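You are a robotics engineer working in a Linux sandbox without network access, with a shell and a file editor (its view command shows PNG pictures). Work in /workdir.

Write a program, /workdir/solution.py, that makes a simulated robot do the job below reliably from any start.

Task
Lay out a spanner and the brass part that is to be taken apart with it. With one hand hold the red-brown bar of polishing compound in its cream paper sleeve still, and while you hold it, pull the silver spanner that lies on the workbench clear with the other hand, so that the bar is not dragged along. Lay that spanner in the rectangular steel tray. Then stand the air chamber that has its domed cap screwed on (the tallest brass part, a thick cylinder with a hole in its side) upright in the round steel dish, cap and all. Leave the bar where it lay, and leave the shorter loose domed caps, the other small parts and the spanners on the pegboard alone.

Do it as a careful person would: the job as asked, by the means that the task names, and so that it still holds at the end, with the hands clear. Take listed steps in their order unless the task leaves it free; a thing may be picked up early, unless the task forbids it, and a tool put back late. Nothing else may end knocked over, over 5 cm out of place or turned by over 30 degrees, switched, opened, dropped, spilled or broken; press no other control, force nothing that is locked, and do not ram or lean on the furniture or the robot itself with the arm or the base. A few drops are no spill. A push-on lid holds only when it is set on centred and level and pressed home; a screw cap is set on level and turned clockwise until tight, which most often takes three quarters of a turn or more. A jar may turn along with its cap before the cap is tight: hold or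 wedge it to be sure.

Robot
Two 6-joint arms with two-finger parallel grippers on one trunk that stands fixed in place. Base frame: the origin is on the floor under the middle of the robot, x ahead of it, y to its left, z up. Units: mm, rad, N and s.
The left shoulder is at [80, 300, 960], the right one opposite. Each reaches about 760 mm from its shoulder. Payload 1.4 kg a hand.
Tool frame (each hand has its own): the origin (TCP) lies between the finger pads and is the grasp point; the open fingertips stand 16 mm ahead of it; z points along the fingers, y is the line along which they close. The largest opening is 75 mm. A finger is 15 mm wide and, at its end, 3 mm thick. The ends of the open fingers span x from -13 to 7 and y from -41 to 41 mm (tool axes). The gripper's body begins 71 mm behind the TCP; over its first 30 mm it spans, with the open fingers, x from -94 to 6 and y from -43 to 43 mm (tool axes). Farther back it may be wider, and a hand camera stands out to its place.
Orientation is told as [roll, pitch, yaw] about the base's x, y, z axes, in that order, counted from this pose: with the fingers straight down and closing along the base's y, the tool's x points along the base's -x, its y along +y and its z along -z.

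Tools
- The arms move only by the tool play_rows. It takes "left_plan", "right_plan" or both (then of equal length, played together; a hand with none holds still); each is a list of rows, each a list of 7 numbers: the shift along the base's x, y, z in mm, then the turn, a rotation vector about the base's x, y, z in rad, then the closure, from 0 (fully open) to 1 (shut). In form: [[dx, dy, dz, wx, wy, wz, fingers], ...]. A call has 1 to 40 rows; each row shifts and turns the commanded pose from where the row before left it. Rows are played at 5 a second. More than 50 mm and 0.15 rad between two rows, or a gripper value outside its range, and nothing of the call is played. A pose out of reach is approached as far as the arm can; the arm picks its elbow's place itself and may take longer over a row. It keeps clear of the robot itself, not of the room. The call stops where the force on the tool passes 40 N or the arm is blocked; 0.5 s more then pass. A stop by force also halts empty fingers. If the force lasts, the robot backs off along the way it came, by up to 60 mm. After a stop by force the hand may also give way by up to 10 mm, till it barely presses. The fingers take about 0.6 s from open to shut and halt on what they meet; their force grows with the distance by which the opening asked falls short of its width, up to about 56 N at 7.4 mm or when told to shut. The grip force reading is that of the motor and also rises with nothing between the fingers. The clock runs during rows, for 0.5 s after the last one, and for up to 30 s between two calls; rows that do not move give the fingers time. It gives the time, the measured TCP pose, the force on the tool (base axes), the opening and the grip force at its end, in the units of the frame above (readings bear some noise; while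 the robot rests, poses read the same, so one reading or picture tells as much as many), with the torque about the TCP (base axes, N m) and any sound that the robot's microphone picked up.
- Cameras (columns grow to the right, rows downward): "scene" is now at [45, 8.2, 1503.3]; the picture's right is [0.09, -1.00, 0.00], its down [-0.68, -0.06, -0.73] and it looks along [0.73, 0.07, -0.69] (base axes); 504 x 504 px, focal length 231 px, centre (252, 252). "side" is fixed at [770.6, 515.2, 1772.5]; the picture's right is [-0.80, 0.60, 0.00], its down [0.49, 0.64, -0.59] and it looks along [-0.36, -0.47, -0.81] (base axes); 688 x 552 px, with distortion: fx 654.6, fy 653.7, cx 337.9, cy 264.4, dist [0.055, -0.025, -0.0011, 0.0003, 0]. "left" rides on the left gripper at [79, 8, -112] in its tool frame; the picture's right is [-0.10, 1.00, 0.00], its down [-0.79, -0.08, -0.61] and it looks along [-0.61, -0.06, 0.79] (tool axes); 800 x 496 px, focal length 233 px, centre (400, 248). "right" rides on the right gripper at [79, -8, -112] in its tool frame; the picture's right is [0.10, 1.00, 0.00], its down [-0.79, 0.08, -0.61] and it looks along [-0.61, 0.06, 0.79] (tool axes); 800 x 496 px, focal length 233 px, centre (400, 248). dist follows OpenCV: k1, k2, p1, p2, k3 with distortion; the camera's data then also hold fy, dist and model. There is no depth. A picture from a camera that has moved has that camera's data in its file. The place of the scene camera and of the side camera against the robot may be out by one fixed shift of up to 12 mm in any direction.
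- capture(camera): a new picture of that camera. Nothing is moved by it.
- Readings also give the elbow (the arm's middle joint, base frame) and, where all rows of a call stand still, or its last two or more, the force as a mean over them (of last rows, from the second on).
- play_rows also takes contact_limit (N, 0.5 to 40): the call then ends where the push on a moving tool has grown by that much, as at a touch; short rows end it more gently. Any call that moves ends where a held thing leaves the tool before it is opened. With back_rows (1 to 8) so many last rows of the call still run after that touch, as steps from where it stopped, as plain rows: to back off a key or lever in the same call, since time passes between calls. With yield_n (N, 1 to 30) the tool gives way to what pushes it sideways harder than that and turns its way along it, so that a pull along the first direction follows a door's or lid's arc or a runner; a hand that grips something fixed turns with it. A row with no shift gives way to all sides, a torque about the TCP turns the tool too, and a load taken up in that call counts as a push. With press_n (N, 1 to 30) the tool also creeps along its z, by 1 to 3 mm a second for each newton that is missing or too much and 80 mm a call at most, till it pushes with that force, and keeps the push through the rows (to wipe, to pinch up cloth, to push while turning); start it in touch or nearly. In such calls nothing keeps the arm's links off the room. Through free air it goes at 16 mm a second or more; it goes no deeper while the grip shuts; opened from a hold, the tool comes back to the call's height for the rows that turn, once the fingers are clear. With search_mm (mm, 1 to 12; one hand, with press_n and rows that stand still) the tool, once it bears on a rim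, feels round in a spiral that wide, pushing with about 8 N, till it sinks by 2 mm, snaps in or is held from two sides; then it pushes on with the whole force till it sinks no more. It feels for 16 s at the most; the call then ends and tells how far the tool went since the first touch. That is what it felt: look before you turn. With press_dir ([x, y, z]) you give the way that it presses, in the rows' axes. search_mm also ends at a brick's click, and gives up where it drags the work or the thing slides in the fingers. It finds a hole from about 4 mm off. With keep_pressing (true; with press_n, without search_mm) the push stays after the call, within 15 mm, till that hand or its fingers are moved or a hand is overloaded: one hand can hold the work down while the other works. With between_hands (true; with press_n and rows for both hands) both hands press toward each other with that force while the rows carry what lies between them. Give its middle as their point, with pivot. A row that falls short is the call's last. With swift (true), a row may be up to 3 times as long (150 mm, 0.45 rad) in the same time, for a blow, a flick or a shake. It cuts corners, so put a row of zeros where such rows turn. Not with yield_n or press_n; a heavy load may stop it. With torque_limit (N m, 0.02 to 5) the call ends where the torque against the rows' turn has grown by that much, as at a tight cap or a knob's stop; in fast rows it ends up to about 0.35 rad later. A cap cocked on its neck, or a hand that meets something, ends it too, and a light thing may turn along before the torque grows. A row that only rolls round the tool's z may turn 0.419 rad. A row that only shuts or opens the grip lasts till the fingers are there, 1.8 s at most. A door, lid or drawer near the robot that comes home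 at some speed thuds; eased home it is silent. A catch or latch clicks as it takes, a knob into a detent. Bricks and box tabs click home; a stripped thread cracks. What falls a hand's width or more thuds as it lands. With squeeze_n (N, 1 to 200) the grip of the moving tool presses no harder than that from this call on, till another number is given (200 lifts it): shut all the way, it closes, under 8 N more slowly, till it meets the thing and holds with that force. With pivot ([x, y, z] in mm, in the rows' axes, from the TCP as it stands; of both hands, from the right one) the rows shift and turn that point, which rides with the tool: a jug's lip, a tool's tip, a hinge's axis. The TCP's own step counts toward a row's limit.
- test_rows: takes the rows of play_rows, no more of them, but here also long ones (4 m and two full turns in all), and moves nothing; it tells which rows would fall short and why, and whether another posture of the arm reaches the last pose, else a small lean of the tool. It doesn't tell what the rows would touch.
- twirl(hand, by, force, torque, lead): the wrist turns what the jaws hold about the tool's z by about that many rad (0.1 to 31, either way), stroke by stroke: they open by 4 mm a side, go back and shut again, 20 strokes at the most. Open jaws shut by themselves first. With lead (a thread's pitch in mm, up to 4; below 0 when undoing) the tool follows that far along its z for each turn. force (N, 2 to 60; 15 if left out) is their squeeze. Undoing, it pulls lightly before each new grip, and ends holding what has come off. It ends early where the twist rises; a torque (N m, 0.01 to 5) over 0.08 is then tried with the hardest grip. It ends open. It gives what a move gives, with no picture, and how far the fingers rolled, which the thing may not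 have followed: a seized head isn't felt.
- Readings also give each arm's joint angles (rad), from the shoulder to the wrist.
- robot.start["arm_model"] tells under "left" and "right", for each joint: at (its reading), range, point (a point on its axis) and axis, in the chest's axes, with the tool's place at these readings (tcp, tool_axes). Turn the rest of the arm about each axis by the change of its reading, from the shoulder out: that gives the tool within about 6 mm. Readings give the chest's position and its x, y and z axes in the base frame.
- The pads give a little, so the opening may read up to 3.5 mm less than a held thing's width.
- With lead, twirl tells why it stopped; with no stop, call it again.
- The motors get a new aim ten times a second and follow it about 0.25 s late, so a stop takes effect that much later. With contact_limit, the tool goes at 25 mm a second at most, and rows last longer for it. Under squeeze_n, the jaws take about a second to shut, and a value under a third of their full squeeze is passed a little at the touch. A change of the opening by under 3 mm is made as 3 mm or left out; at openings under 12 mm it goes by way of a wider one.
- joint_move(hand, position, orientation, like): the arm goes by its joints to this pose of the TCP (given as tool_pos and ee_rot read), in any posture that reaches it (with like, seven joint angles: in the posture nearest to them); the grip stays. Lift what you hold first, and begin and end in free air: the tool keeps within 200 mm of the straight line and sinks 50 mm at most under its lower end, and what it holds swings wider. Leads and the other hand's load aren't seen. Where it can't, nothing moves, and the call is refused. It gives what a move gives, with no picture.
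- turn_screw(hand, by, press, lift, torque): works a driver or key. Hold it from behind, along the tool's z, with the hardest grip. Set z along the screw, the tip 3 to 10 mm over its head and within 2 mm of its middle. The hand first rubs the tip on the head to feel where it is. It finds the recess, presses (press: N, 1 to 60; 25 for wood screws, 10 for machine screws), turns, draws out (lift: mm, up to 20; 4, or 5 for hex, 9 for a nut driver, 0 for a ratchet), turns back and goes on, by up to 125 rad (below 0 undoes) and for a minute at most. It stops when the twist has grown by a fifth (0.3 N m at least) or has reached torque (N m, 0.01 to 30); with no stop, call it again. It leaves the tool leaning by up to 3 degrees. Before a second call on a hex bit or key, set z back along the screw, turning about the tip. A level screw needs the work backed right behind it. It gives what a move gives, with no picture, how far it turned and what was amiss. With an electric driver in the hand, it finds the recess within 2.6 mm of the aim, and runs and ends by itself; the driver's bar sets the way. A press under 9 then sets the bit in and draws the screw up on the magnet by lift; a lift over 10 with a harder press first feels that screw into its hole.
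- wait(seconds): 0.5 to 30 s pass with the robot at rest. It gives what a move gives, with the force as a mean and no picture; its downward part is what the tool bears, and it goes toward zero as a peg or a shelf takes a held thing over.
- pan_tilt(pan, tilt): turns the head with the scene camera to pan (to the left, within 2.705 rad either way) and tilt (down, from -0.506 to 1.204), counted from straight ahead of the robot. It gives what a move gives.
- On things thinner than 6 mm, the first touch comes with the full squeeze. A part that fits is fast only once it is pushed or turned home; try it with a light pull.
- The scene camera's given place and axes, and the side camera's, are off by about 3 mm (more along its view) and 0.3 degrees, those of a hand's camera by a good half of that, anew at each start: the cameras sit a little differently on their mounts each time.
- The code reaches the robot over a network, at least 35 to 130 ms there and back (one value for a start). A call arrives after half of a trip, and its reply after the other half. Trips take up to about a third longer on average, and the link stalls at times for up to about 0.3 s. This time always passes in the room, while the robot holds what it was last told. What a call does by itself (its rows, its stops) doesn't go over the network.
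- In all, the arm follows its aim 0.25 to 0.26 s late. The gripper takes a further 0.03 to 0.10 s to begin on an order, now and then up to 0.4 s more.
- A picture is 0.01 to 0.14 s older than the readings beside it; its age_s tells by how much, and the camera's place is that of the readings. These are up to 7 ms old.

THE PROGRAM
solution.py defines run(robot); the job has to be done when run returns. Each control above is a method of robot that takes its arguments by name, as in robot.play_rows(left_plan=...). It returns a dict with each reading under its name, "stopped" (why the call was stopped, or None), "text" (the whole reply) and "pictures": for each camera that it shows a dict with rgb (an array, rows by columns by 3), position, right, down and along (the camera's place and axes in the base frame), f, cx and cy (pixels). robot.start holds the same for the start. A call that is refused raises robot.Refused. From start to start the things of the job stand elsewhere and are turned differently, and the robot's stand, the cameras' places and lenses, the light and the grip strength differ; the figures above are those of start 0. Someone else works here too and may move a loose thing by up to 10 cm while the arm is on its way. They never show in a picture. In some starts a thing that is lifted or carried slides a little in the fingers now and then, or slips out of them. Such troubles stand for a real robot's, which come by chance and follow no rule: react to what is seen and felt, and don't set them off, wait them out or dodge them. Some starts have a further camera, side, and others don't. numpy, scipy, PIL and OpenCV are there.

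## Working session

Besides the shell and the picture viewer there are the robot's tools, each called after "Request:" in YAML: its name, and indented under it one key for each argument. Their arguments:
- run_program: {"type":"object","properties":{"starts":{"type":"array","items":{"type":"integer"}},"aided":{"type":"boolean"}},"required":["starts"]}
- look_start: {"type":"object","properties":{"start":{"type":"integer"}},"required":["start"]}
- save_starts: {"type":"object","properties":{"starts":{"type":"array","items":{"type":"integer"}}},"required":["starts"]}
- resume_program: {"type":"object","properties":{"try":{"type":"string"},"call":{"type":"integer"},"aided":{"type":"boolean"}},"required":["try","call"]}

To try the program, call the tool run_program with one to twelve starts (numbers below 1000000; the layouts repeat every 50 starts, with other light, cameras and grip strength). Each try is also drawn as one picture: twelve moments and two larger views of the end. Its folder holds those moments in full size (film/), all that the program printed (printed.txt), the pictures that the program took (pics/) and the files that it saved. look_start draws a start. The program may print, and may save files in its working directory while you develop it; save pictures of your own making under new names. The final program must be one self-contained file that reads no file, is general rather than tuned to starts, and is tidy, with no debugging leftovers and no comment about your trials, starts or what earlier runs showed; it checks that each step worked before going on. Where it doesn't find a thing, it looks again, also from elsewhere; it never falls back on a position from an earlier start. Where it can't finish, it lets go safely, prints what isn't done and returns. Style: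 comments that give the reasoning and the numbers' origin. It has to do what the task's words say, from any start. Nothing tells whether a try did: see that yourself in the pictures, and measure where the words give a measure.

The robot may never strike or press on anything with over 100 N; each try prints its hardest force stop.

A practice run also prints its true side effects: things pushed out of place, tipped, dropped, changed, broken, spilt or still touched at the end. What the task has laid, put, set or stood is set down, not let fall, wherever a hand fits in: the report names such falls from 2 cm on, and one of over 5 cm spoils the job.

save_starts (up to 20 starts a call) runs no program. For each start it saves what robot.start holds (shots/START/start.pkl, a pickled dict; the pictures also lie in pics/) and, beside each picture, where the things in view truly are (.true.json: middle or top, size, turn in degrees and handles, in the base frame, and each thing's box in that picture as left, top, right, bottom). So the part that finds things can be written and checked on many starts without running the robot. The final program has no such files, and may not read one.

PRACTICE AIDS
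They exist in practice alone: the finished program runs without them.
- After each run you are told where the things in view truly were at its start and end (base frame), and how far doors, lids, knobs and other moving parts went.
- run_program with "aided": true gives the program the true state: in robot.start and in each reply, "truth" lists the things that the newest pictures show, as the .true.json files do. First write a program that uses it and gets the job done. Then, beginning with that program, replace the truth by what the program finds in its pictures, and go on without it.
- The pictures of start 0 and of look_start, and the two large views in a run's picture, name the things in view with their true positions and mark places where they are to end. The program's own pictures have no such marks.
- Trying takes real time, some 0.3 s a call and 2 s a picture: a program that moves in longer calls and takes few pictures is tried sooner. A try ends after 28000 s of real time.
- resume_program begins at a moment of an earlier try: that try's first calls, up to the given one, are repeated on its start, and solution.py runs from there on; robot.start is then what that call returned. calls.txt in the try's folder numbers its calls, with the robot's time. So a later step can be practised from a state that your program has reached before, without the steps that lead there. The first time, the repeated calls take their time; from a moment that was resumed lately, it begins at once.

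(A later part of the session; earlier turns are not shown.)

```bash
cd /workdir; cat src/c_shapes.py
```

```text
# ---------------------------------------------------------------- the things' shapes
# Sizes were measured in close-up pictures. Each thing's frame has its origin under its middle,
# on the surface that it rests on, and x along its length.

def line(start, end, spacing):
    count = max(2, int(np.linalg.norm(np.subtract(end, start)) / spacing) + 1)
    return np.linspace(start, end, count)


def arc(x, y, radius, start, end, z, spacing):
    count = max(3, int(np.radians(abs(end - start)) * radius / spacing) + 1)
    angle = np.radians(np.linspace(start, end, count))
    return np.column_stack([x + radius * np.cos(angle), y + radius * np.sin(angle), 0 * angle + z])


def rectangle(half_x, half_y, corner, z, spacing):
    """A rectangle with round corners, counter-clockwise."""
    bends = [arc(sx * (half_x - corner), sy * (half_y - corner), corner, a, a + 90, z, spacing)
             for sx, sy, a in ((1, 1, 0), (-1, 1, 90), (-1, -1, 180), (1, -1, 270))]
    sides = [line(bends[i - 1][-1], bends[i][0], spacing)[:-1] for i in range(4)]
    return np.concatenate([part for pair in zip(sides, bends) for part in pair])


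def lattice(xs, ys, zs):
    return np.column_stack(combinations(xs, ys, zs)).astype(float)


# Colours as ranges of (brightness, red over green, green over blue), in natural logs, less
# those of the bare bench nearby. They span what the head and hand cameras show of each.
GROUND = ((-0.6, -0.05, -0.2), (0.15, 0.05, 0.1))
CREAM = ((0.35, -0.08, -0.15), (1.4, 0.1, 0.15))
RED_BROWN = ((-0.6, 0.15, -0.1), (0.5, 0.8, 0.25))
STEEL = ((0.25, -0.15, -0.3), (1.6, 0.1, 0.03))
DULL_STEEL = ((-0.2, -0.15, -0.45), (1.4, 0.1, -0.03))
BRASS = ((-1.1, 0.08, 0.1), (0.0, 0.4, 0.55))
PALE_BRASS = ((0.1, 0.02, -0.08), (1.1, 0.2, 0.2))      # when it lies and mirrors the ceiling
COLOUR_SLACK = np.array([0.15, 0.05, 0.08])


class Shape:
    """What a thing looks like, and the room that it takes.

    edges    polylines that show in a picture
    feet     polylines at the foot of a wall, which show only to an eye on their right
    patches  pairs of points and the colour to be seen there
    solid    points that fill the thing, for keeping clear of it
    period   the turn about z after which it looks the same; 0 for a round thing
    """

    def __init__(self, edges, patches, solid, period, feet=()):
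        lines = list(edges) + list(feet)
        self.points = np.concatenate([(c[1:] + c[:-1]) / 2 for c in lines])
        self.tangents = unit(np.concatenate([np.diff(c, axis=0) for c in lines]))
        self.is_foot = np.arange(len(self.points)) >= sum(len(c) - 1 for c in edges)
        self.patches, self.solid, self.period = patches, solid, period
        self.middle = (solid.min(0) + solid.max(0)) / 2
        self.lengthwise = EX if period else UP
        self.relief = None

    def underside(self, T):
        """How high the thing's lowest point is above the bench."""
        return (T[..., 2, :3] @ self.solid.T).min(-1) + T[..., 2, 3] - BENCH

    def yaw_range(self, T):
        """A round thing that has fallen over is no longer the same all round."""
        return self.period or 2 * np.pi * (T[2, 2] < 0.9)

    def varied(self, T, steps):
        """Poses from rows of a shift in x and y and a turn about the thing's middle."""
        middles = moved(T @ pose(self.middle), steps * (1, 1, 0), steps * UP)
        if self.relief is not None:
            middles = self.settled(middles)
        return middles @ pose(-self.middle)

    def lying_on(self, relief):
        """The same shape, whose varied poses come to rest on a bench map of heights."""
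        shape = copy(self)
        shape.relief = relief
        return shape

    def settled(self, middles):
        """One picture barely tells height from distance, so the height is reckoned instead: the
        thing sinks and tips lengthwise until its middle is as low as the relief allows. Only what
        is under its centre line and short of its very ends can bear it; it would slide off else."""
        axis = axes(middles) @ self.lengthwise
        heading = unit(axis * (1, 1, 0)) * (axis[:, 2:] < 0.99)
        hinge = np.cross(heading, UP)
        level = moved(middles, 0, -hinge * np.arcsin(np.clip(axis[:, 2:], -1, 1)))
        body = (self.solid - self.middle) @ axes(level[0]).T
        length, depth = 0.9 * (body @ heading[0]).max(), -body[:, 2].min()
        along = np.arange(-length, length + 1, 3)
        keel = place(middles)[:, None] + along[:, None] * heading[:, None]
        profile = BENCH + sample(self.relief, BenchMap.cell_of(keel))
        leans = np.arange(-40, 41) * 0.02
        heights = np.array([(profile - along * np.tan(lean) + depth / np.cos(lean))[
            :, abs(along - depth * np.sin(lean)) <= max(length * np.cos(lean), depth)].max(1)
            for lean in leans])
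        return moved(level, np.outer(heights.min(0) - place(level)[:, 2], UP),
                     hinge * leans[heights.argmin(0), None])

    def facing(self, poses, eye):
        """The poses in which the edges and patches are drawn for this eye."""
        return poses

    def contour(self, poses, eye, every):
        """Points on the edges at these poses, their directions, and which of them show."""
        turned = np.swapaxes(axes(poses), -1, -2)
        points, tangents = apply(poses, self.points[::every]), self.tangents[::every] @ turned
        outward = np.cross(self.tangents[::every], UP) @ turned
        return points, tangents, ~self.is_foot[::every] | (dot(outward, eye - points) > 0)


class TurnedShape(Shape):
    """A domed part turned about its z. It is drawn for an eye on its -x side and follows the
    eye round; the dome's outline also tips to stay square to the line of sight."""

    def __init__(self, edges, patches, solid, dome_height, dome_radius):
        self.dome_centre = dome_height * UP
        dome = arc(0, 0, dome_radius, -90, 90, 0, 1.2)[:, ::-1] + self.dome_centre
        super().__init__(edges + [dome], patches, solid, 0)
        self.on_dome = np.arange(len(self.points)) > len(self.points) - len(dome)

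    def facing(self, poses, eye):
        axis = poses[:, :3, 2]
        side = unit(np.cross(axis, place(poses) - eye))
        return pose(place(poses), np.stack([np.cross(side, axis), side, axis], 2))

    def contour(self, poses, eye, every):
        poses = self.facing(poses, eye)
        points, tangents, shown = super().contour(poses, eye, every)
        centre = apply(poses, self.dome_centre[None])
        sight, side = unit(centre[:, 0] - eye), poses[:, :3, 1]
        tipped = np.stack([sight, side, np.cross(sight, side)], 1)
        dome = self.on_dome[::every]
        points[:, dome] = centre + (self.points[::every][dome] - self.dome_centre) @ tipped
        tangents[:, dome] = self.tangents[::every][dome] @ tipped
        return points, tangents, shown


def spanner_shape():
    # 174 long: a ring of 21 x 9 at -x, a shaft 12.5 wide whose middle is 3.8 above the bench,
    # and a head of 30 x 6.5 whose 13 jaw is set at 15 degrees.
    x = np.arange(-66, 62, 2.5)
    half_width = np.interp(x, (-66, -45, 25, 48, 61), (6.4, 5.9, 6.4, 7.1, 9))
    shaft = [np.column_stack([x, s * half_width, 0 * x + 3.8]) for s in (1, -1)]
    ring = [arc(-76.5, 0, 10.5, 0, 360, 8, 2), arc(-76.5, 0, 7.2, 0, 360, 9, 2)]
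    ring_feet = [arc(-76.5, 0, 10.5, 45, 315, 0.3, 2), arc(-76.5, 0, 7.2, 360, 0, 0.3, 2)]
    head = pose((74.5, 0, 0), about(UP, np.radians(15)))
    jaws = [apply(head, line(start, (-1.9, s * 6.6, 6.5), 2))
            for s in (1, -1) for start in ((-5.3, 0, 6.5), (12, s * 6.6, 6.5))]
    cheeks, cheek_feet = [[apply(head, arc(0, 0, 15, *span, z, 2))
                           for span in ((33, 135), (-135, -33))] for z in (5.5, 0.3)]
    edges = shaft + ring + jaws + cheeks
    along = np.linspace(-55, 55, 8)
    patches = [(lattice(along, [0], [5]), STEEL), (lattice(along, [-19, 19], [2]), GROUND)]
    feet = ring_feet + cheek_feet
    return Shape(edges, patches, np.concatenate(edges + feet)[::2], 2 * np.pi, feet)


def bar_shape():
    # 120 x 36 x 26; the sleeve ends 36 short of the +x end.
    return Shape([rectangle(60, 18, 1.5, 25.5, 3), line((24, -18, 26), (24, 18, 26), 3)],
                 [(lattice([-52, -30, -8, 15], [-11, 0, 11], [26]), CREAM),
                  (lattice([33, 50], [-9, 0, 9], [26]), RED_BROWN)],
                 lattice(np.linspace(-60, 60, 21), np.linspace(-18, 18, 7), [2, 10, 18, 26]),
                 2 * np.pi, feet=[rectangle(60, 18, 1.5, 0.5, 6)])


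def tray_shape():
    # 170 x 115 x 22 over the rim, with a floor of 156 x 101.
    return Shape([rectangle(84.5, 57, 13, 21.5, 4)],
                 [(lattice([-50, -17, 17, 50], [-25, 0, 25], [12]), STEEL)],
                 np.concatenate([rectangle(84, 56.5, 13, z, 4) for z in (2, 12, 22)]), np.pi,
                 feet=[rectangle(78, 50.5, 6, 4.5, 4)[::-1]])


def dish_shape():
    # 150 across and 42 high, with a floor 125 across.
    return Shape([arc(0, 0, 74.5, 0, 360, 41.5, 4)],
                 [(lattice([-35, 0, 35], [-35, 0, 35], [42]), DULL_STEEL),
                  (arc(0, 0, 95, 0, 360, 30, 40), GROUND)],
                 np.concatenate([arc(0, 0, 74, 0, 360, z, 4) for z in (2, 16, 29, 42)]), 0,
                 feet=[arc(0, 0, 62.5, 360, 0, 14, 4)])


def chamber_shape(colour):
    # A body of 30 x 42 with a flange at its foot, and on it a cap 25 across with a knurled band;
    # 87 high in all.
    flanks = [line((0, s * r, z0), (0, s * r, z1), 2.5) for s in (1, -1)
              for r, z0, z1 in ((14.6, 2, 42), (12.5, 42, 74))]
    bands = [arc(0, 0, r, 100, 260, z, 3)
             for r, z in ((15, 0.5), (15, 3.5), (14.2, 42), (13.8, 49.5), (13.8, 52.5))]
    solid = np.concatenate([arc(0, 0, 15 if z < 80 else 7, 0, 360, z, 6)
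                            for z in np.linspace(0, 87, 12)])
    patches = [(lattice([0], [-6, 6], [0, 12, 24, 36]), colour),
               (lattice([0], [-5, 5], [48, 58, 68]), colour),
               (lattice([0], [-26, 26], [0, 15, 30, 45]), GROUND)]
    return TurnedShape(flanks + bands, patches, solid, 74.5, 13)


SHAPES = {"bar": bar_shape(), "spanner": spanner_shape(), "tray": tray_shape(),
          "dish": dish_shape(), "chamber": chamber_shape(BRASS)}
FALLEN = chamber_shape(PALE_BRASS)


def shape_at(name, T):
    return FALLEN if name == "chamber" and T[2, 2] < 0.9 else SHAPES[name]


# ---------------------------------------------------------------- finding things

# edges   how well the picture's edges fit the pose       score   the same times the colours' fit
Sighting = namedtuple("Sighting", "pose edges score")


def likeness(shape, views, poses, slack):
    """How well the views' edges follow the shape's at each pose: 0 by chance, near 1 at best.

    Edges count up to about slack mm away. What no view shows counts as chance.
    """
    every = max(1, int(slack))
    total, shown, full = np.zeros(len(poses)), np.zeros(len(poses)), np.ones(len(poses))
    for view in views:
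        eye = place(view.camera)
        distance = np.linalg.norm(place(poses).mean(0) - eye)
        field = view.edges(0.4 * slack * view.focal / distance)
        for first in range(0, len(poses), 4000):
            part = slice(first, first + 4000)
            points, tangents, facing = shape.contour(poses[part], eye, every)
            uv = view.project(points)
            du, dv = np.moveaxis(view.project(points + tangents) - uv, -1, 0)
            found = sample(field, uv)
            agree = (found[..., 0] * (dv * dv - du * du) - found[..., 1] * 2 * du * dv)
            total[part] += dot(agree / (du * du + dv * dv + 1e-9), facing)
            shown[part] += dot(found[..., 2], facing)
            full[part] = facing.sum(1)
    return total / np.maximum(shown, 0.6 * full * len(views))


def patch_fit(view, poses, points, colours):
    """How many of the points show a colour in the given range, and how many are in view."""
    uv = view.project(apply(poses, points))
    ground = sample(view.ground, BenchMap.cell_of(place(poses)))
    colour = sample(view.colour, uv) - ground[:, None]
    excess = (colour - np.clip(colour, *colours)) / COLOUR_SLACK
    free = sample(view.free, uv)
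    return dot(np.exp(-np.minimum(dot(excess, excess), 20)), free), free.sum(1)


def colour_fit(shape, views, poses):
    """From 0 to 1: how well the shape's patches have their colours at each pose."""
    # A thing that is off the bench is in the tray or the dish, and has no bare bench beside it.
    on_bench = shape.underside(poses) < 2
    fit, count = 1.0, 0
    for patch in shape.patches:
        right, shown = np.sum([patch_fit(view, shape.facing(poses, place(view.camera)), *patch)
                               for view in views], 0)
        counts = on_bench | (patch[1] is not GROUND)
        fit, count = fit * (right / (shown + 1e-3)) ** counts, count + counts
    return fit ** (1 / count)


def newness(shape, views, poses):
    """From 0 to 1: how far the picture has changed at each pose. Where it hasn't, nothing can have
    come to lie, however much a rim or a row of brass parts may look like the thing."""
    points = apply(poses, shape.solid[::len(shape.solid) // 25])
    return np.prod([np.ones(len(poses))] + [sample(view.changed, view.project(points)).mean(1) ** 2
                                            for view in views if view.changed is not None], 0)


def climb(merit, best, moves, slacks):
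    """Pattern search for the row of numbers with the highest merit(rows, slack)."""
    pattern = np.transpose(combinations(*[(0, -1, 1)] * len(moves))) @ moves
    for slack in slacks:
        for _ in range(8):
            tries = best + pattern * slack * 0.7
            choice = merit(tries, slack).argmax()
            best = tries[choice]
            if choice == 0:
                break
    return best


def polish(shape, views, start, doubt=0.0):
    """The pose near start at which the edges fit best, less that doubt for each mm away."""
    def merit(steps, slack):
        return (likeness(shape, views, shape.varied(start, steps), slack)
                - doubt * np.linalg.norm(steps[:, :2], axis=1))

    # A turn of 1/60 rad moves a thing's outline by about 1 mm.
    moves = [EX, EY, UP / 60] if shape.yaw_range(start) else [EX, EY]
    best = shape.varied(start, climb(merit, np.zeros(3), moves, (4, 2, 1, 0.5, 0.25))[None])
    edges = likeness(shape, views, best, 0.25)[0]
    return Sighting(best[0], edges, edges * colour_fit(shape, views, best)[0])


def search(shape, views, about_there, reach):
    """Sightings of a thing that rests as in about_there, within reach of that in x and y.

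    The first view proposes poses, by colours and then by edges; all views together judge them.
    """
    step, view = 5.0, views[0]
    x, y = combinations(*[np.arange(-r, r + 1, step) for r in reach])
    shifts = np.column_stack([x, y, 0 * x])
    # Where bare bench shows at the thing's middle, no turn of it needs trying.
    core = shape.middle + lattice([-3, 3], [-3, 3], [0])
    poses = shape.varied(about_there, shifts)
    bare, shown = patch_fit(view, poses, core, GROUND)
    shifts = shifts[(bare < 0.9 * shown) | (np.hypot(x, y) < 2 * step)]
    # Turns of 0.13 rad move the ends of the longest things by no more than a step.
    yaws = np.arange(0, max(shape.yaw_range(about_there), 0.1), 0.13)
    poses = np.concatenate([shape.varied(about_there, shifts + yaw * UP) for yaw in yaws])
    tint = np.concatenate([colour_fit(shape, [view], part) * newness(shape, views, part)
                           for part in in_parts(poses, 5000)])
    shortlist = np.argsort(-tint)[:max(10000, np.sum(tint > 0.6))]
    poses = poses[shortlist]
    scores = likeness(shape, [view], poses, step) * tint[shortlist]
    middles = place(poses @ pose(shape.middle))
    # Either end may be the one in front: the ends differ only in small details.
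    ends = np.outer([0, np.pi] if yaws[-1] > np.pi else [0], UP)
    found = []
    for _ in range(5):
        best = scores.argmax()
        scores[np.linalg.norm(middles - middles[best], axis=1) < 15] = -1
        found += [polish(shape, views, start) for start in shape.varied(poses[best], ends)]
    return [s._replace(score=s.score * newness(shape, views, s.pose[None])[0]) for s in found]
```

```bash
cd /workdir; cat src/d_arm.py
```

```text
# ---------------------------------------------------------------- the arms

DOWN = np.diag([-1.0, 1.0, -1.0])   # the tool's axes with the fingers straight down
WIDEST = 75.0                       # the fingers' opening


def leaning(yaw, pitch, tilt=0):
    """Tool axes, from degrees: the fingers point down, are pitched toward the heading yaw, and
    the line along which they close is tilted out of level."""
    angles = np.stack(np.broadcast_arrays(yaw, tilt, -np.asarray(pitch)), -1)
    return Rotation.from_euler("ZXY", angles, degrees=True).as_matrix() @ DOWN


def beads(start, end, count, radius):
    """A row of spheres as (x, y, z, radius)."""
    centres = np.moveaxis(np.linspace(start, end, count), 0, -2)
    return np.concatenate([centres, np.full(centres.shape[:-1] + (1,), radius)], -1)


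def swollen(points, radius):
    return np.column_stack([points, np.full(len(points), radius)])


def carried(T, spheres):
    centres = apply(T, spheres[:, :3])
    return np.concatenate([centres, np.broadcast_to(spheres[:, 3:], centres.shape[:-1] + (1,))], -1)


def hand_parts(opening):
    """The two fingers, the gripper's body and the camera as spheres in the tool frame.

    A finger is a triangular plate that widens from x = -13..7 at its tip to -94..7 at its root.
    """
    rows = ((13, -10, 2, 3), (3, -19, 3, 4), (-8, -28, 3, 5), (-20, -39, 3, 6),
            (-33, -62, 4, 9), (-48, -81, 4, 13))
    fingers = [np.concatenate([beads((back, s * (opening / 2 + r), z),
                                     (7 - r, s * (opening / 2 + r), z), count, r)
                               for z, back, count, r in rows]) for s in (1, -1)]
    body = [beads((-76, y, -78), (-12, y, -78), 3, 21) for y in (-28, 0, 28)]
    motor = beads((-44, 0, -105), (-44, 0, -170), 3, 34)
    camera = [beads((5, 0, -113), (60, 0, -113), 4, 11), beads((88, -7, -113), (88, 7, -113), 2, 19)]
    return fingers + [np.concatenate(body + [motor]), np.concatenate(camera)]


class Arm:
    """One arm: its geometry, how far its readings are off, and its plain moves."""

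    # Lengths and joint ranges as in robot.start["arm_model"]. The angles are counted as turn of
    # the shoulder, lean of the upper arm, elbow, and the wrist's pitch, swing and roll.
    UPPER, FORE, CRANK, WRIST = 264.0, np.hypot(245, 60), np.arctan2(60, 245), 74.0
    WRIST_TO_TCP = np.array([44.0, 0, 166.2])
    # The elbow keeps a bend of 0.25 rad, which leaves 4 mm of reach to make up for its sag.
    LOWEST = np.array([-2.5, -1.536, CRANK + 0.25, -1.536, -1.536, -2.059])
    HIGHEST = np.array([2.5, 2.059, 3.054, 1.536, 1.536, 2.059])

    def __init__(self, robot, hand):
        self.robot, self.hand, self.side = robot, hand, HANDS[hand]
        self.base = np.array([60, 300 * self.side, 960.0])
        self.shift, self.spin = np.zeros((2, 3))    # from the pose as read to the true one
        self.closure = 0.0
        self.load = None        # the name of what is carried
        self.first_seat = None  # its pose in the tool frame when it was gripped
        self.seat = None        # the same as last seen
        self.note(robot.start)

    def note(self, reply):
        lean = Rotation.from_euler("xyz", reply[self.hand + "_ee_rot"]).as_matrix()
        self.read = pose(reply[self.hand + "_tool_pos"], lean @ DOWN)
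        self.opening = reply[self.hand + "_opening"]

    def heading(self, tcp):
        offset = place(tcp) - self.base
        return about(UP, np.arctan2(offset[..., 1], offset[..., 0]))

    def corrected(self, tcp, sign=1):
        """The true pose for one as read, or with sign -1 the other way round. The error in
        angle stays much the same when it is turned along with the shoulder."""
        return moved(tcp, sign * self.shift, self.heading(tcp) @ (sign * self.spin))

    @property
    def tcp(self):
        return self.corrected(self.read)

    def is_truly_at(self, tcp):
        self.shift, spin = np.split(step_to(self.read, tcp), 2)
        self.spin = spin @ self.heading(self.read)

    def joints(self, tcp):
        """The joint angles for true poses. Out of reach, the elbow comes out straight."""
        read = self.corrected(tcp, -1)
        x, z = read[..., :3, 0], read[..., :3, 2]
        wrist = place(read) - axes(read) @ self.WRIST_TO_TCP - self.base
        yaw = np.arctan2(wrist[..., 1], wrist[..., 0])
        ahead = about(UP, yaw)[..., 0]
        swing = np.arcsin(np.clip(dot(z, np.cross(UP, ahead)), -1, 1))
        pitch = np.arctan2(dot(z, ahead), z[..., 2]) % (2 * np.pi)
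        out = dot(wrist, ahead) - 20 - self.WRIST * np.sin(pitch)
        high = wrist[..., 2] - self.WRIST * np.cos(pitch)
        bend = np.arccos(np.clip((out ** 2 + high ** 2 - self.UPPER ** 2 - self.FORE ** 2)
                                 / (2 * self.UPPER * self.FORE), -1, 1))
        lean = np.arctan2(out, high) - np.arctan2(self.FORE * np.sin(bend),
                                                  self.UPPER + self.FORE * np.cos(bend))
        unrolled = np.cos(pitch)[..., None] * ahead - np.sin(pitch)[..., None] * UP
        roll = np.arctan2(dot(np.cross(unrolled, x), z), dot(unrolled, x))
        elbow = bend + self.CRANK
        return np.stack([yaw, lean, elbow, pitch - lean - elbow, swing, roll], -1)

    def leeway(self, joints):
        """How far the nearest joint is from its limit."""
        return np.minimum(joints - self.LOWEST, self.HIGHEST - joints).min(-1)

    def posture(self, joints):
        """The true tool poses at these joint angles, and the links as rows of spheres."""
        yaw, lean, elbow, bow, swing, roll = np.moveaxis(joints, -1, 0)
        ahead, pitch = about(UP, yaw)[..., 0], lean + elbow + bow

        def ray(angle):
            return np.sin(angle)[..., None] * ahead + np.cos(angle)[..., None] * UP

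        at_shoulder = self.base + 20 * ahead
        at_elbow = at_shoulder + self.UPPER * ray(lean)
        at_bow = at_elbow + self.FORE * ray(lean + elbow - self.CRANK)
        at_wrist = at_bow + self.WRIST * ray(pitch)
        z = np.cos(swing)[..., None] * ray(pitch) + np.sin(swing)[..., None] * np.cross(UP, ahead)
        unrolled = ray(pitch + np.pi / 2)
        x = np.cos(roll)[..., None] * unrolled + np.sin(roll)[..., None] * np.cross(z, unrolled)
        tool = np.stack([x, np.cross(z, x), z], -1)
        # The links' radii include 8 mm for their places being known less well than the hand's.
        links = [beads(at_shoulder, at_elbow, 5, 48), beads(at_elbow, at_bow, 6, 45),
                 beads(at_wrist, at_wrist - 45 * unrolled, 2, 40)]
        return self.corrected(pose(at_wrist + tool @ self.WRIST_TO_TCP, tool)), links

    def spheres(self, joints, opening):
        tcp, links = self.posture(joints)
        return np.concatenate([carried(tcp, np.concatenate(hand_parts(opening)))] + links, -2)

    def play(self, steps, closures=None, **options):
        """Play rows of six numbers, with the present closure unless others are given."""
        closures = [self.closure] * len(steps) if closures is None else closures
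        rows = np.column_stack([steps, closures]).tolist()
        for first in range(0, len(rows), 40):
            reply = self.robot.play_rows(**{self.hand + "_plan": rows[first:first + 40]}, **options)
            self.note(reply)
            if self.load and self.opening < GRIPS[self.load].widths[0] - 1:
                name, self.load = self.load, None
                raise Setback(f"the {name} has slipped out")
            if reply["stopped"]:
                raise Setback(reply["stopped"])
            if "would meet the other arm" in reply["text"]:
                raise Crowded("the arms are in each other's way")

    def follow(self, path, pace, pause=0):
        """Follow true poses at up to pace mm a row. The rows start from the pose as read, so the
        lead that the command has over the soft joints is kept."""
        path = np.concatenate([self.read[None], self.corrected(path, -1)])
        shift, spin = apart(path[:-1], path[1:])
        progress = np.r_[0, np.cumsum(np.maximum(shift / pace, spin / min(0.13, pace / 200)))]
        path = path[np.searchsorted(progress, np.linspace(0, progress[-1], int(progress[-1]) + 2))]
        self.play(np.pad(step_to(path[:-1], path[1:]), ((0, pause), (0, 0))))

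    def line_to(self, goal, pace=15):
        """A straight move, and a row's rest in which the joints creep to their place."""
        self.follow(between(self.tcp, goal, np.linspace(0, 1, 200)), pace, pause=1)

    def distance(self, goal, way):
        return dot(place(self.tcp) - place(goal), way)

    def withdraw(self, way, distance):
        """Move that far, or as far as the other arm allows. Friction swallows up to 30 mm when
        the arm turns back, so the rest is asked for again."""
        start = self.tcp
        with suppress(Crowded):
            for _ in range(5):
                if self.distance(start, way) < distance - 6:
                    self.line_to(moved(start, distance * way), 12)

    def align(self, goal, way, tolerance):
        """Bring the hand onto the line that leads from the goal along way."""
        for _ in range(6):
            aim = moved(goal, self.distance(goal, way) * way)
            shift, spin = apart(self.tcp, aim)
            if shift < tolerance and spin < tolerance / 80:
                break
            self.line_to(between(self.tcp, aim, 0.8))

    def descend(self, goal, way, until):
        """Come down the line that leads from the goal along way, until that far before the goal
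        or until something bears the hand. Returns the distance left.

        The force reading jumps with the joints' friction, so a touch is told by the hand falling
        behind its command instead; the arm gives by about 1 mm for 0.4 N. Friction swallows up
        to 30 mm at the outset, and after that up to half of a step.
        """
        left, behind, under_way = self.distance(goal, way), 0, False
        while left > until + 1.5 and behind < (30 if not under_way else 7 if left < 6 else 13):
            step, before = min(np.clip(left / 2, 5, 20), left - until), self.tcp
            # Steering a hand that is held up would only wind up its joints.
            start = before if under_way and behind > 3 else moved(goal, left * way)
            self.line_to(moved(start, -step * way), 10)
            lag = step + 2 * self.distance(before, UP) / way[2]
            left, behind = self.distance(goal, way), max(behind + lag, 0) * (under_way or lag > 0)
            under_way |= lag <= 0
        return left

    def set_fingers(self, opening, squeeze=200):
        """The fingers go by 6 mm a row, so that they nudge a thing into line and don't knock it."""
        count = int(abs(opening - self.opening) / 6) + 1
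        openings = np.r_[np.linspace(self.opening, opening, count + 1)[1:], [opening] * 3]
        closures = np.clip(1 - openings / WIDEST, 0, 1)
        self.closure = closures[-1]
        self.play(np.zeros((len(closures), 6)), closures, squeeze_n=squeeze)
```

```bash
cd /workdir; cat src/e_plan.py
```

```text
# ---------------------------------------------------------------- choosing grips and paths

# poses    tool poses in the thing's frame        held     the same once the fingers have shut
# costs    how awkward each of them is            pinch    where the pads bear, in the tool frame
# widths   that the opening may read on it        opening  of the fingers on their way in
# squeeze  in N                                   stand_off, lift   the free way before and after
Grips = namedtuple("Grips", "poses held costs pinch widths opening squeeze stand_off lift")
TIPS, PADS = np.array([-3, 0, 12.0]), np.array([-4, 0, 0.0])


def across(offset, yaw, pitch, tilt, middle, opening):
    """Grips on a long thing whose middle is at that height, at offsets along it."""
    tool = leaning(yaw, pitch, tilt)
    poses = pose(np.outer(offset, EX) + middle * UP - tool @ TIPS, tool)
    # Each is slid in the fingers' plane until the lowest corner of a fingertip is on the bench.
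    lowest = apply(poses, lattice((-13, 7), (-opening / 2, opening / 2), [16]))[..., 2].min(1)
    rise = UP - tool[:, 2:, 1] * tool[:, :, 1]
    return moved(poses, -rise * (lowest / rise[:, 2])[:, None])


def bar_grips():
    # At a tilt of 24 degrees the upper fingertip still reaches 8 mm down the bar's side, and the
    # opening spans 43 instead of 36.
    offset, yaw, pitch, tilt = combinations(np.linspace(-48, 48, 5), (0, 180),
                                            np.arange(-30, 51, 10), np.linspace(-24, 24, 9))
    poses = across(offset, yaw, pitch, tilt, 13, 62)
    costs = (offset / 70) ** 2 + (tilt / 12) ** 2 + ((pitch - 15) / 50) ** 2
    return Grips(poses, poses, costs, TIPS, (31, 47), 62, 14, 65, 0)


def spanner_grips():
    # The fingertips go down to the bench, as the shaft is only 5 thick. Far out, the wrist can't
    # stand square to a spanner that lies crosswise; the shutting fingers then swivel it into line.
    # They ride up on it ever more easily as that angle grows, hence its steep cost.
    offset, yaw, pitch, tilt, swivel = combinations(
        np.linspace(-56, 49, 8), (0, 180), np.arange(-24, 49, 8), (-6, 0, 6), np.arange(-32, 33, 8))
    costs = (offset / 30) ** 2 + (tilt / 4) ** 2 + ((pitch - 10) / 40) ** 2 + (swivel / 10) ** 2
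    return Grips(across(offset, yaw + swivel, pitch, tilt, 4, 20),
                 across(offset, yaw, pitch, tilt, 4, 20), costs, TIPS, (8, 18), 48, 40, 55, 45)


def chamber_grips():
    # The body is taken rather than the cap, and deep rather than with the fingertips; shallow
    # grips and steep pitches are there for a chamber that has fallen over.
    height, depth, yaw, pitch = combinations((30, 62), (0, 6, 12), np.arange(0, 360, 15),
                                             np.arange(-140, 141, 10))
    tool = leaning(yaw, pitch)
    poses = pose(np.outer(height, UP) - tool @ PADS - tool[:, :, 2] * depth[:, None], tool)
    costs = 2 * (height > 42) + (depth / 7) ** 2 + np.minimum(((pitch - 35) / 30) ** 2, 3)
    return Grips(poses, poses, costs, PADS, (22, 34), 60, 25, 90, 55)


GRIPS = {"bar": bar_grips(), "spanner": spanner_grips(), "chamber": chamber_grips()}
HOMES = {"spanner": "tray", "chamber": "dish"}
FLOORS = {"tray": 4.0, "dish": 14.0}    # above the bench
# Where they come to rest, in the frame of their home. The spanner is longer than the tray and
# fits only along a diagonal.
RESTS = {"spanner": pose(FLOORS["tray"] * UP, about(UP, np.radians([30, -30, 150, -150]))),
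         "chamber": pose(FLOORS["dish"] * UP, about(UP, np.radians(np.arange(0, 360, 15))))}
# How they may rest on the bench: the chamber also on its side, once it has fallen over.
WAYS_UP = {"chamber": [pose(), pose((-43, 0, 14.5), about(EY, np.pi / 2))]}
RELAY = 6.0     # the cost of setting a thing down on the way to take it anew
NOTHING = np.zeros((0, 3))


def way_out(tcp):
    """The direction in the fingers' plane that is midway between upward and back along them."""
    y, z = tcp[..., :3, 1], tcp[..., :3, 2]
    return unit(UP - y[..., 2:] * y - z)


def backed_off(tcp, distance):
    return moved(tcp, distance * way_out(tcp))


def specks(name, poses):
    """The named thing at these poses, as spheres of no size."""
    return carried(poses, swollen(SHAPES[name].solid[::4], 0))


def gap_to_points(spheres, tree, horizon=90):
    return (tree.query(spheres[..., :3], distance_upper_bound=horizon)[0] - spheres[..., 3]).min(-1)


def gap_to_spheres(spheres, others):
    flat = spheres.reshape(-1, 4)
    gaps = [(cdist(part[:, :3], others[:, :3]) - others[:, 3]).min(1) - part[:, 3]
            for part in in_parts(flat, 10000)]
    return np.concatenate(gaps).reshape(spheres.shape[:-1]).min(-1)


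def gap_to_floor(spheres, floor):
    """The fingertips, which are the smallest spheres, may touch it; the rest must keep off."""
    height = spheres[..., 2] - spheres[..., 3] - floor
    return np.where((spheres[..., 3] < 5) & (height > -4), np.inf, height).min(-1)


def tightness(gap):
    """The cost of passing something by that many mm."""
    return np.where(gap > 2, 4 * np.maximum(1 - gap / 20, 0) ** 2, np.inf)


class Room:
    """Where everything is, and what the arms can do there."""

    def __init__(self, arms):
        self.arms = arms
        self.things = {}
        self.clutter = cKDTree(NOTHING)
        self.front_edge = None  # the x at which the bench begins
        self.berth = 25         # the robot stops its arms when they are up to this far apart
        self.narrowing = 0      # taken off the fingers' openings where there is no room for them
        self.tried = []         # tool poses that have been gone for; a second try takes another

    def other(self, arm):
        return next(a for a in self.arms if a is not arm)

    def opening(self, name):
        """A fallen chamber, unlike a standing one, may be brushed, and has the floor close by."""
        fallen = shape_at(name, self.things.get(name, pose())) is FALLEN
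        return max(GRIPS[name].opening - self.narrowing - 12 * fallen, GRIPS[name].widths[1] + 4)

    def solid(self, name):
        in_hand = [arm.tcp @ arm.seat for arm in self.arms if arm.load == name]
        return apply(in_hand[0] if in_hand else self.things[name], SHAPES[name].solid)

    def relief(self, without):
        """A bench map of the heights on which a thing could lie."""
        heights = np.zeros((BenchMap.ROWS, BenchMap.COLUMNS), np.float32)
        for name in set(self.things) - {without}:
            top = self.solid(name)[:, 2].max() - BENCH
            BenchMap.paint(heights, self.solid(name), FLOORS.get(name, top), 2, border=top)
        return heights

    def gaps(self, spheres, without=None):
        """How far sets of spheres stay from the known things and from the clutter, whose
        outline is drawn some 8 mm too wide."""
        points = [self.solid(name) for name in self.things if name != without]
        return (gap_to_points(spheres, cKDTree(np.concatenate(points + [NOTHING]))),
                gap_to_points(spheres, self.clutter) + 8)

    def gap_to_arm(self, spheres, arm):
        return gap_to_spheres(spheres, arm.spheres(arm.joints(arm.tcp), arm.opening)) - self.berth

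    def strain(self, arm, name, tcps, alone=False, roughly=False):
        """The cost of having the open hand at each pose round the named thing, of coming there
        and of lifting from there; infinite where that can't be done.

        Alone, the other arm is left out; roughly, it only matters that the joints reach the pose
        and that the fingers point below the level.
        """
        grips = GRIPS[name]
        joints = arm.joints(np.stack([tcps, backed_off(tcps, grips.stand_off),
                                      moved(tcps, grips.lift * UP)]))
        leeway = arm.leeway(joints).min(0)
        able = (leeway > 0.02) & (tcps[..., 2, 2] < -0.25)
        costs = np.where(able, 3 * np.maximum(1 - leeway / 0.3, 0) ** 2, np.inf)
        if roughly or not able.any():
            return costs
        for tried in self.tried:
            # 40 mm or 0.3 rad away, most of this cost is gone.
            costs += 1.5 * np.exp(-(((tcps - tried) / (0.4, 0.4, 0.4, 40)) ** 2).sum((-1, -2)))
        opening = self.opening(name)
        spheres = arm.spheres(joints[:, able], opening)
        gap, to_clutter = self.gaps(spheres, name)
        # Nothing else, such as a rim, may come between the fingertips.
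        between_tips = beads(TIPS - opening / 2 * EY, TIPS + opening / 2 * EY, 9, 4)
        gap = np.minimum(gap, self.gaps(carried(tcps[able], between_tips), name)[0])
        if not alone:
            gap = np.minimum(gap, self.gap_to_arm(spheres, self.other(arm)))
        floor = BENCH + sample(self.relief(name), BenchMap.cell_of(spheres))
        gap = np.minimum(gap, gap_to_floor(spheres, floor))
        # Clutter may be lower than it seems, so it makes a pose dear but doesn't rule it out.
        costs[able] += tightness(gap.min(0)) + 2 * np.maximum(1 - to_clutter.min(0) / 15, 0) ** 2
        return costs

    def least_strain(self, arm, name, tcps, extra):
        """The least sum of strain and extra cost in each row of poses, for the arm alone. To save
        time, only the six that seem best at a glance are looked into."""
        extra = np.broadcast_to(extra, tcps.shape[:2])
        glance = self.strain(arm, name, tcps, roughly=True) + extra
        best = np.arange(len(tcps))[:, None], np.argsort(glance, 1)[:, :6]
        return (self.strain(arm, name, tcps[best], alone=True) + extra[best]).min(1, initial=np.inf)

    def taking(self, arm, name, alone=False):
        """The cost of each grip on the thing as it lies now."""
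        grips = GRIPS[name]
        tcps = self.things[name] @ grips.poses
        costs = grips.costs + self.strain(arm, name, tcps, alone)
        swivelled = np.isfinite(costs) & (grips.poses != grips.held).any((1, 2))
        if swivelled.any():
            after = tcps[swivelled] @ np.linalg.inv(grips.held[swivelled])
            costs[swivelled] += tightness(np.minimum(*self.gaps(specks(name, after), name)) - 5)
        return costs

    def rests(self, name):
        return self.things[HOMES[name]] @ RESTS[name]

    def homing(self, arm, name, held):
        """The cost of putting the thing home with each of these grips."""
        kinds, kind = np.unique(held, axis=0, return_inverse=True)
        return self.strain(arm, name, self.rests(name)[:, None] @ kinds, alone=True).min(0)[kind]

    def waysides(self, name):
        """Free spots on the bench where the thing may be set down to be taken anew, and the cost
        of bringing it home from each."""
        grips = GRIPS[name]
        x, y, yaw = combinations(self.front_edge + np.arange(50, 251, 40), np.arange(-360, 361, 45),
                                 np.arange(12))
        grid = pose(np.column_stack([x, y, 0 * x + BENCH]), about(UP, yaw * np.pi / 6))
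        homings = {arm: grips.costs + self.homing(arm, name, grips.held) for arm in self.arms}
        found = []
        for way_up in WAYS_UP.get(name, [pose()]):
            points = specks(name, grid @ way_up)
            spots = grid[(np.minimum(*self.gaps(points, name)) > 25)
                         & (np.percentile(points[..., 0], 15, axis=1) > self.front_edge)] @ way_up
            hand = carried(way_up @ grips.poses, np.concatenate(hand_parts(self.opening(name))))
            # If nothing else helps, the thing is brought nearer, where more grips are within reach.
            onward = 5 * RELAY + (place(spots)[:, 0] - self.front_edge) / 20
            for arm, homing in homings.items():
                best = np.argsort(homing + tightness(gap_to_floor(hand, 0)))[:100]
                again = self.least_strain(arm, name, spots[:, None] @ grips.poses[best], homing[best])
                onward = np.minimum(onward, RELAY + again)
            found.append((spots, onward))
        return [np.concatenate(part) for part in zip(*found)]

    def bringing(self, arm, name, alone=False):
        """The cost of each grip for taking the thing home, if need be by way of a wayside."""
        held = GRIPS[name].held
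        taking = self.taking(arm, name, alone)
        able = np.flatnonzero(np.isfinite(taking))
        costs = np.full(len(held), np.inf)
        if len(able):
            costs[able] = taking[able] + self.homing(arm, name, held[able])
        if costs.min() > taking.min() + RELAY:
            spots, onward = self.waysides(name)
            for best in in_parts(able[np.argsort(taking[able])[:200]], 40):
                aside = self.least_strain(arm, name, spots @ held[best, None], onward)
                costs[best] = np.minimum(costs[best], taking[best] + aside)
        return costs

    def share_out(self):
        """Which arm is to hold the bar, and how, so that the other can get at the spanner."""
        def room_taken(arm, name, chosen):
            tcps = self.things[name] @ GRIPS[name].poses[chosen]
            if name == "spanner":
                tcps = np.stack([tcps, backed_off(tcps, GRIPS[name].stand_off)])
            return arm.spheres(arm.joints(tcps), self.opening(name))

        least, best = np.inf, None
        for holder in self.arms:
            puller = self.other(holder)
            holds = self.taking(holder, "bar", alone=True)
            pulls = self.bringing(puller, "spanner", alone=True)
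            able = np.flatnonzero(np.isfinite(pulls))
            pulling = room_taken(puller, "spanner", able)
            for hold in np.argsort(holds):
                hopeful = holds[hold] + pulls[able] < least
                if not hopeful.any():
                    break
                gap = gap_to_spheres(pulling[:, hopeful], room_taken(holder, "bar", hold)).min(0)
                costs = holds[hold] + pulls[able][hopeful] + tightness(gap - self.berth - 4)
                if costs.min() < least:
                    least, best = costs.min(), (holder, hold)
        if best is None:
            raise NoRoom("the bar and the spanner can't be reached together")
        return best

    def pull_goal(self, arm):
        """Where to draw the held spanner to, level over the bench: away from the bar, rather
        toward the tray, and as far as there is room for, 120 mm at most."""
        heading, length = combinations(np.arange(16) * np.pi / 8, (0, 30, 60, 90, 120))
        pulls = about(UP, heading)[..., 0] * length[:, None]
        paths = moved(arm.tcp, np.linspace(0, 1, 13)[:, None, None] * pulls)
        joints = arm.joints(np.concatenate([paths, moved(paths[-1:], GRIPS["spanner"].lift * UP)]))
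        # At the outset things or a joint's limit may be close; they only must not get closer.
        gaps, leeway = self.clearance(arm, joints), arm.leeway(joints)
        free = ((gaps >= np.minimum(gaps[0] - 1, 20)).all((0, 2))
                & (leeway >= np.minimum(leeway[0], 0.1)).all(0))
        ends = specks("spanner", paths[-1] @ arm.seat)
        from_bar = gap_to_points(ends, cKDTree(self.solid("bar")), np.inf)
        from_tray = np.linalg.norm(place(paths[-1]) - place(self.things["tray"]), axis=1)
        return paths[-1, np.argmax(np.where(free, from_bar + length / 2 - from_tray / 2, -np.inf))]

    def clearance(self, arm, joints):
        """How far the arm and its load stay from each kind of hindrance, along the last axis."""
        spheres, gaps = arm.spheres(joints, arm.opening), []
        if arm.load:
            load = specks(arm.load, arm.posture(joints)[0] @ arm.seat)
            spheres = np.concatenate([spheres, load], -2)
            # A load that slips out must land on the bench, with 30 mm to bounce in.
            gaps.append(load[..., 0].mean(-1) - self.front_edge - 30)
        gaps += [*self.gaps(spheres, arm.load), self.gap_to_arm(spheres, self.other(arm))]
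        return np.stack(gaps + [(spheres[..., 2] - spheres[..., 3]).min(-1) - BENCH], -1)

    @staticmethod
    def detours(arm, ends, spread, random):
        """Pairs of postures to go by, drawn at random, mostly higher and nearer than the ends."""
        swerve = random.normal((0, -1, 0.3, 0.5, 0, 0), 0.7, (60 if spread else 2, 2, 6))
        shares = random.uniform(0 if spread else 0.3, 0.35, swerve.shape[:2] + (1,))
        direct = ends + shares * (ends[::-1] - ends)
        ways = direct + spread * swerve
        if arm.load:
            # Every other pair is brought onto the straight line, and keeps mainly its sidestep.
            tips, tcps = place(arm.posture(ends)[0]), arm.posture(ways)[0]
            sidestep = (place(tcps) - place(arm.posture(direct)[0])) * (1, 1, 0.2)
            level = pose(tips + shares * (tips[::-1] - tips) + sidestep, axes(tcps))
            ways[::2] = arm.joints(level[::2])
        return np.clip(ways, np.minimum(arm.LOWEST + 0.03, ends.min(0)),
                       np.maximum(arm.HIGHEST - 0.03, ends.max(0)))

    def path(self, arm, goal):
        """True poses from the hand to the goal, in three straight lines in joint space. A load is
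        kept low, so that it doesn't fall far if it slips."""
        ends, tips = arm.joints(np.array([arm.tcp, goal])), place(np.array([arm.tcp, goal]))
        # The hand strays from its path by up to 20 mm, or by 12 at the slower pace with a load.
        wanted = 22 if arm.load else 30
        at_ends = np.minimum(self.clearance(arm, ends), wanted) - 2
        random = np.random.default_rng(0)
        best, least = None, np.inf
        for spread in (0, 0.05, 0.1, 0.2, 0.3, 0.45, 0.6):
            for first, second in self.detours(arm, ends, spread, random):
                corners = np.array([ends[0], first, second, ends[1]])
                # 0.03 rad at a joint moves the hand by 20 mm at most.
                progress = np.r_[0, np.cumsum(abs(np.diff(corners, axis=0)).max(1) + 1e-6)]
                if 100 * progress[-1] > least:
                    continue
                along = interp1d(progress, corners, axis=0)
                joints = along(np.linspace(0, progress[-1], int(progress[-1] / 0.03) + 2))
                track, gaps = place(arm.posture(joints)[0]), self.clearance(arm, joints)
                # What is tight at an end may stay so nearby.
                asked = (at_ends + 0.15 * cdist(track, tips)[..., None]).min(1)
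                flaws = 8 * max((np.minimum(asked, wanted) - gaps).max(), 0)
                flaws += 2 * max(track[:, 2].max() - tips[:, 2].max(), 0) * bool(arm.load)
                cost = 100 * progress[-1] + flaws
                if cost < least and (gaps > np.minimum(at_ends.min(0) - 2, 6)).all():
                    best, least = along(np.linspace(0, progress[-1], 600)), cost
                    good_enough = flaws < 16
            if best is not None and good_enough:
                break
        if best is None:
            raise NoRoom(f"no way is free for the {arm.hand} hand")
        return arm.posture(best)[0]
```

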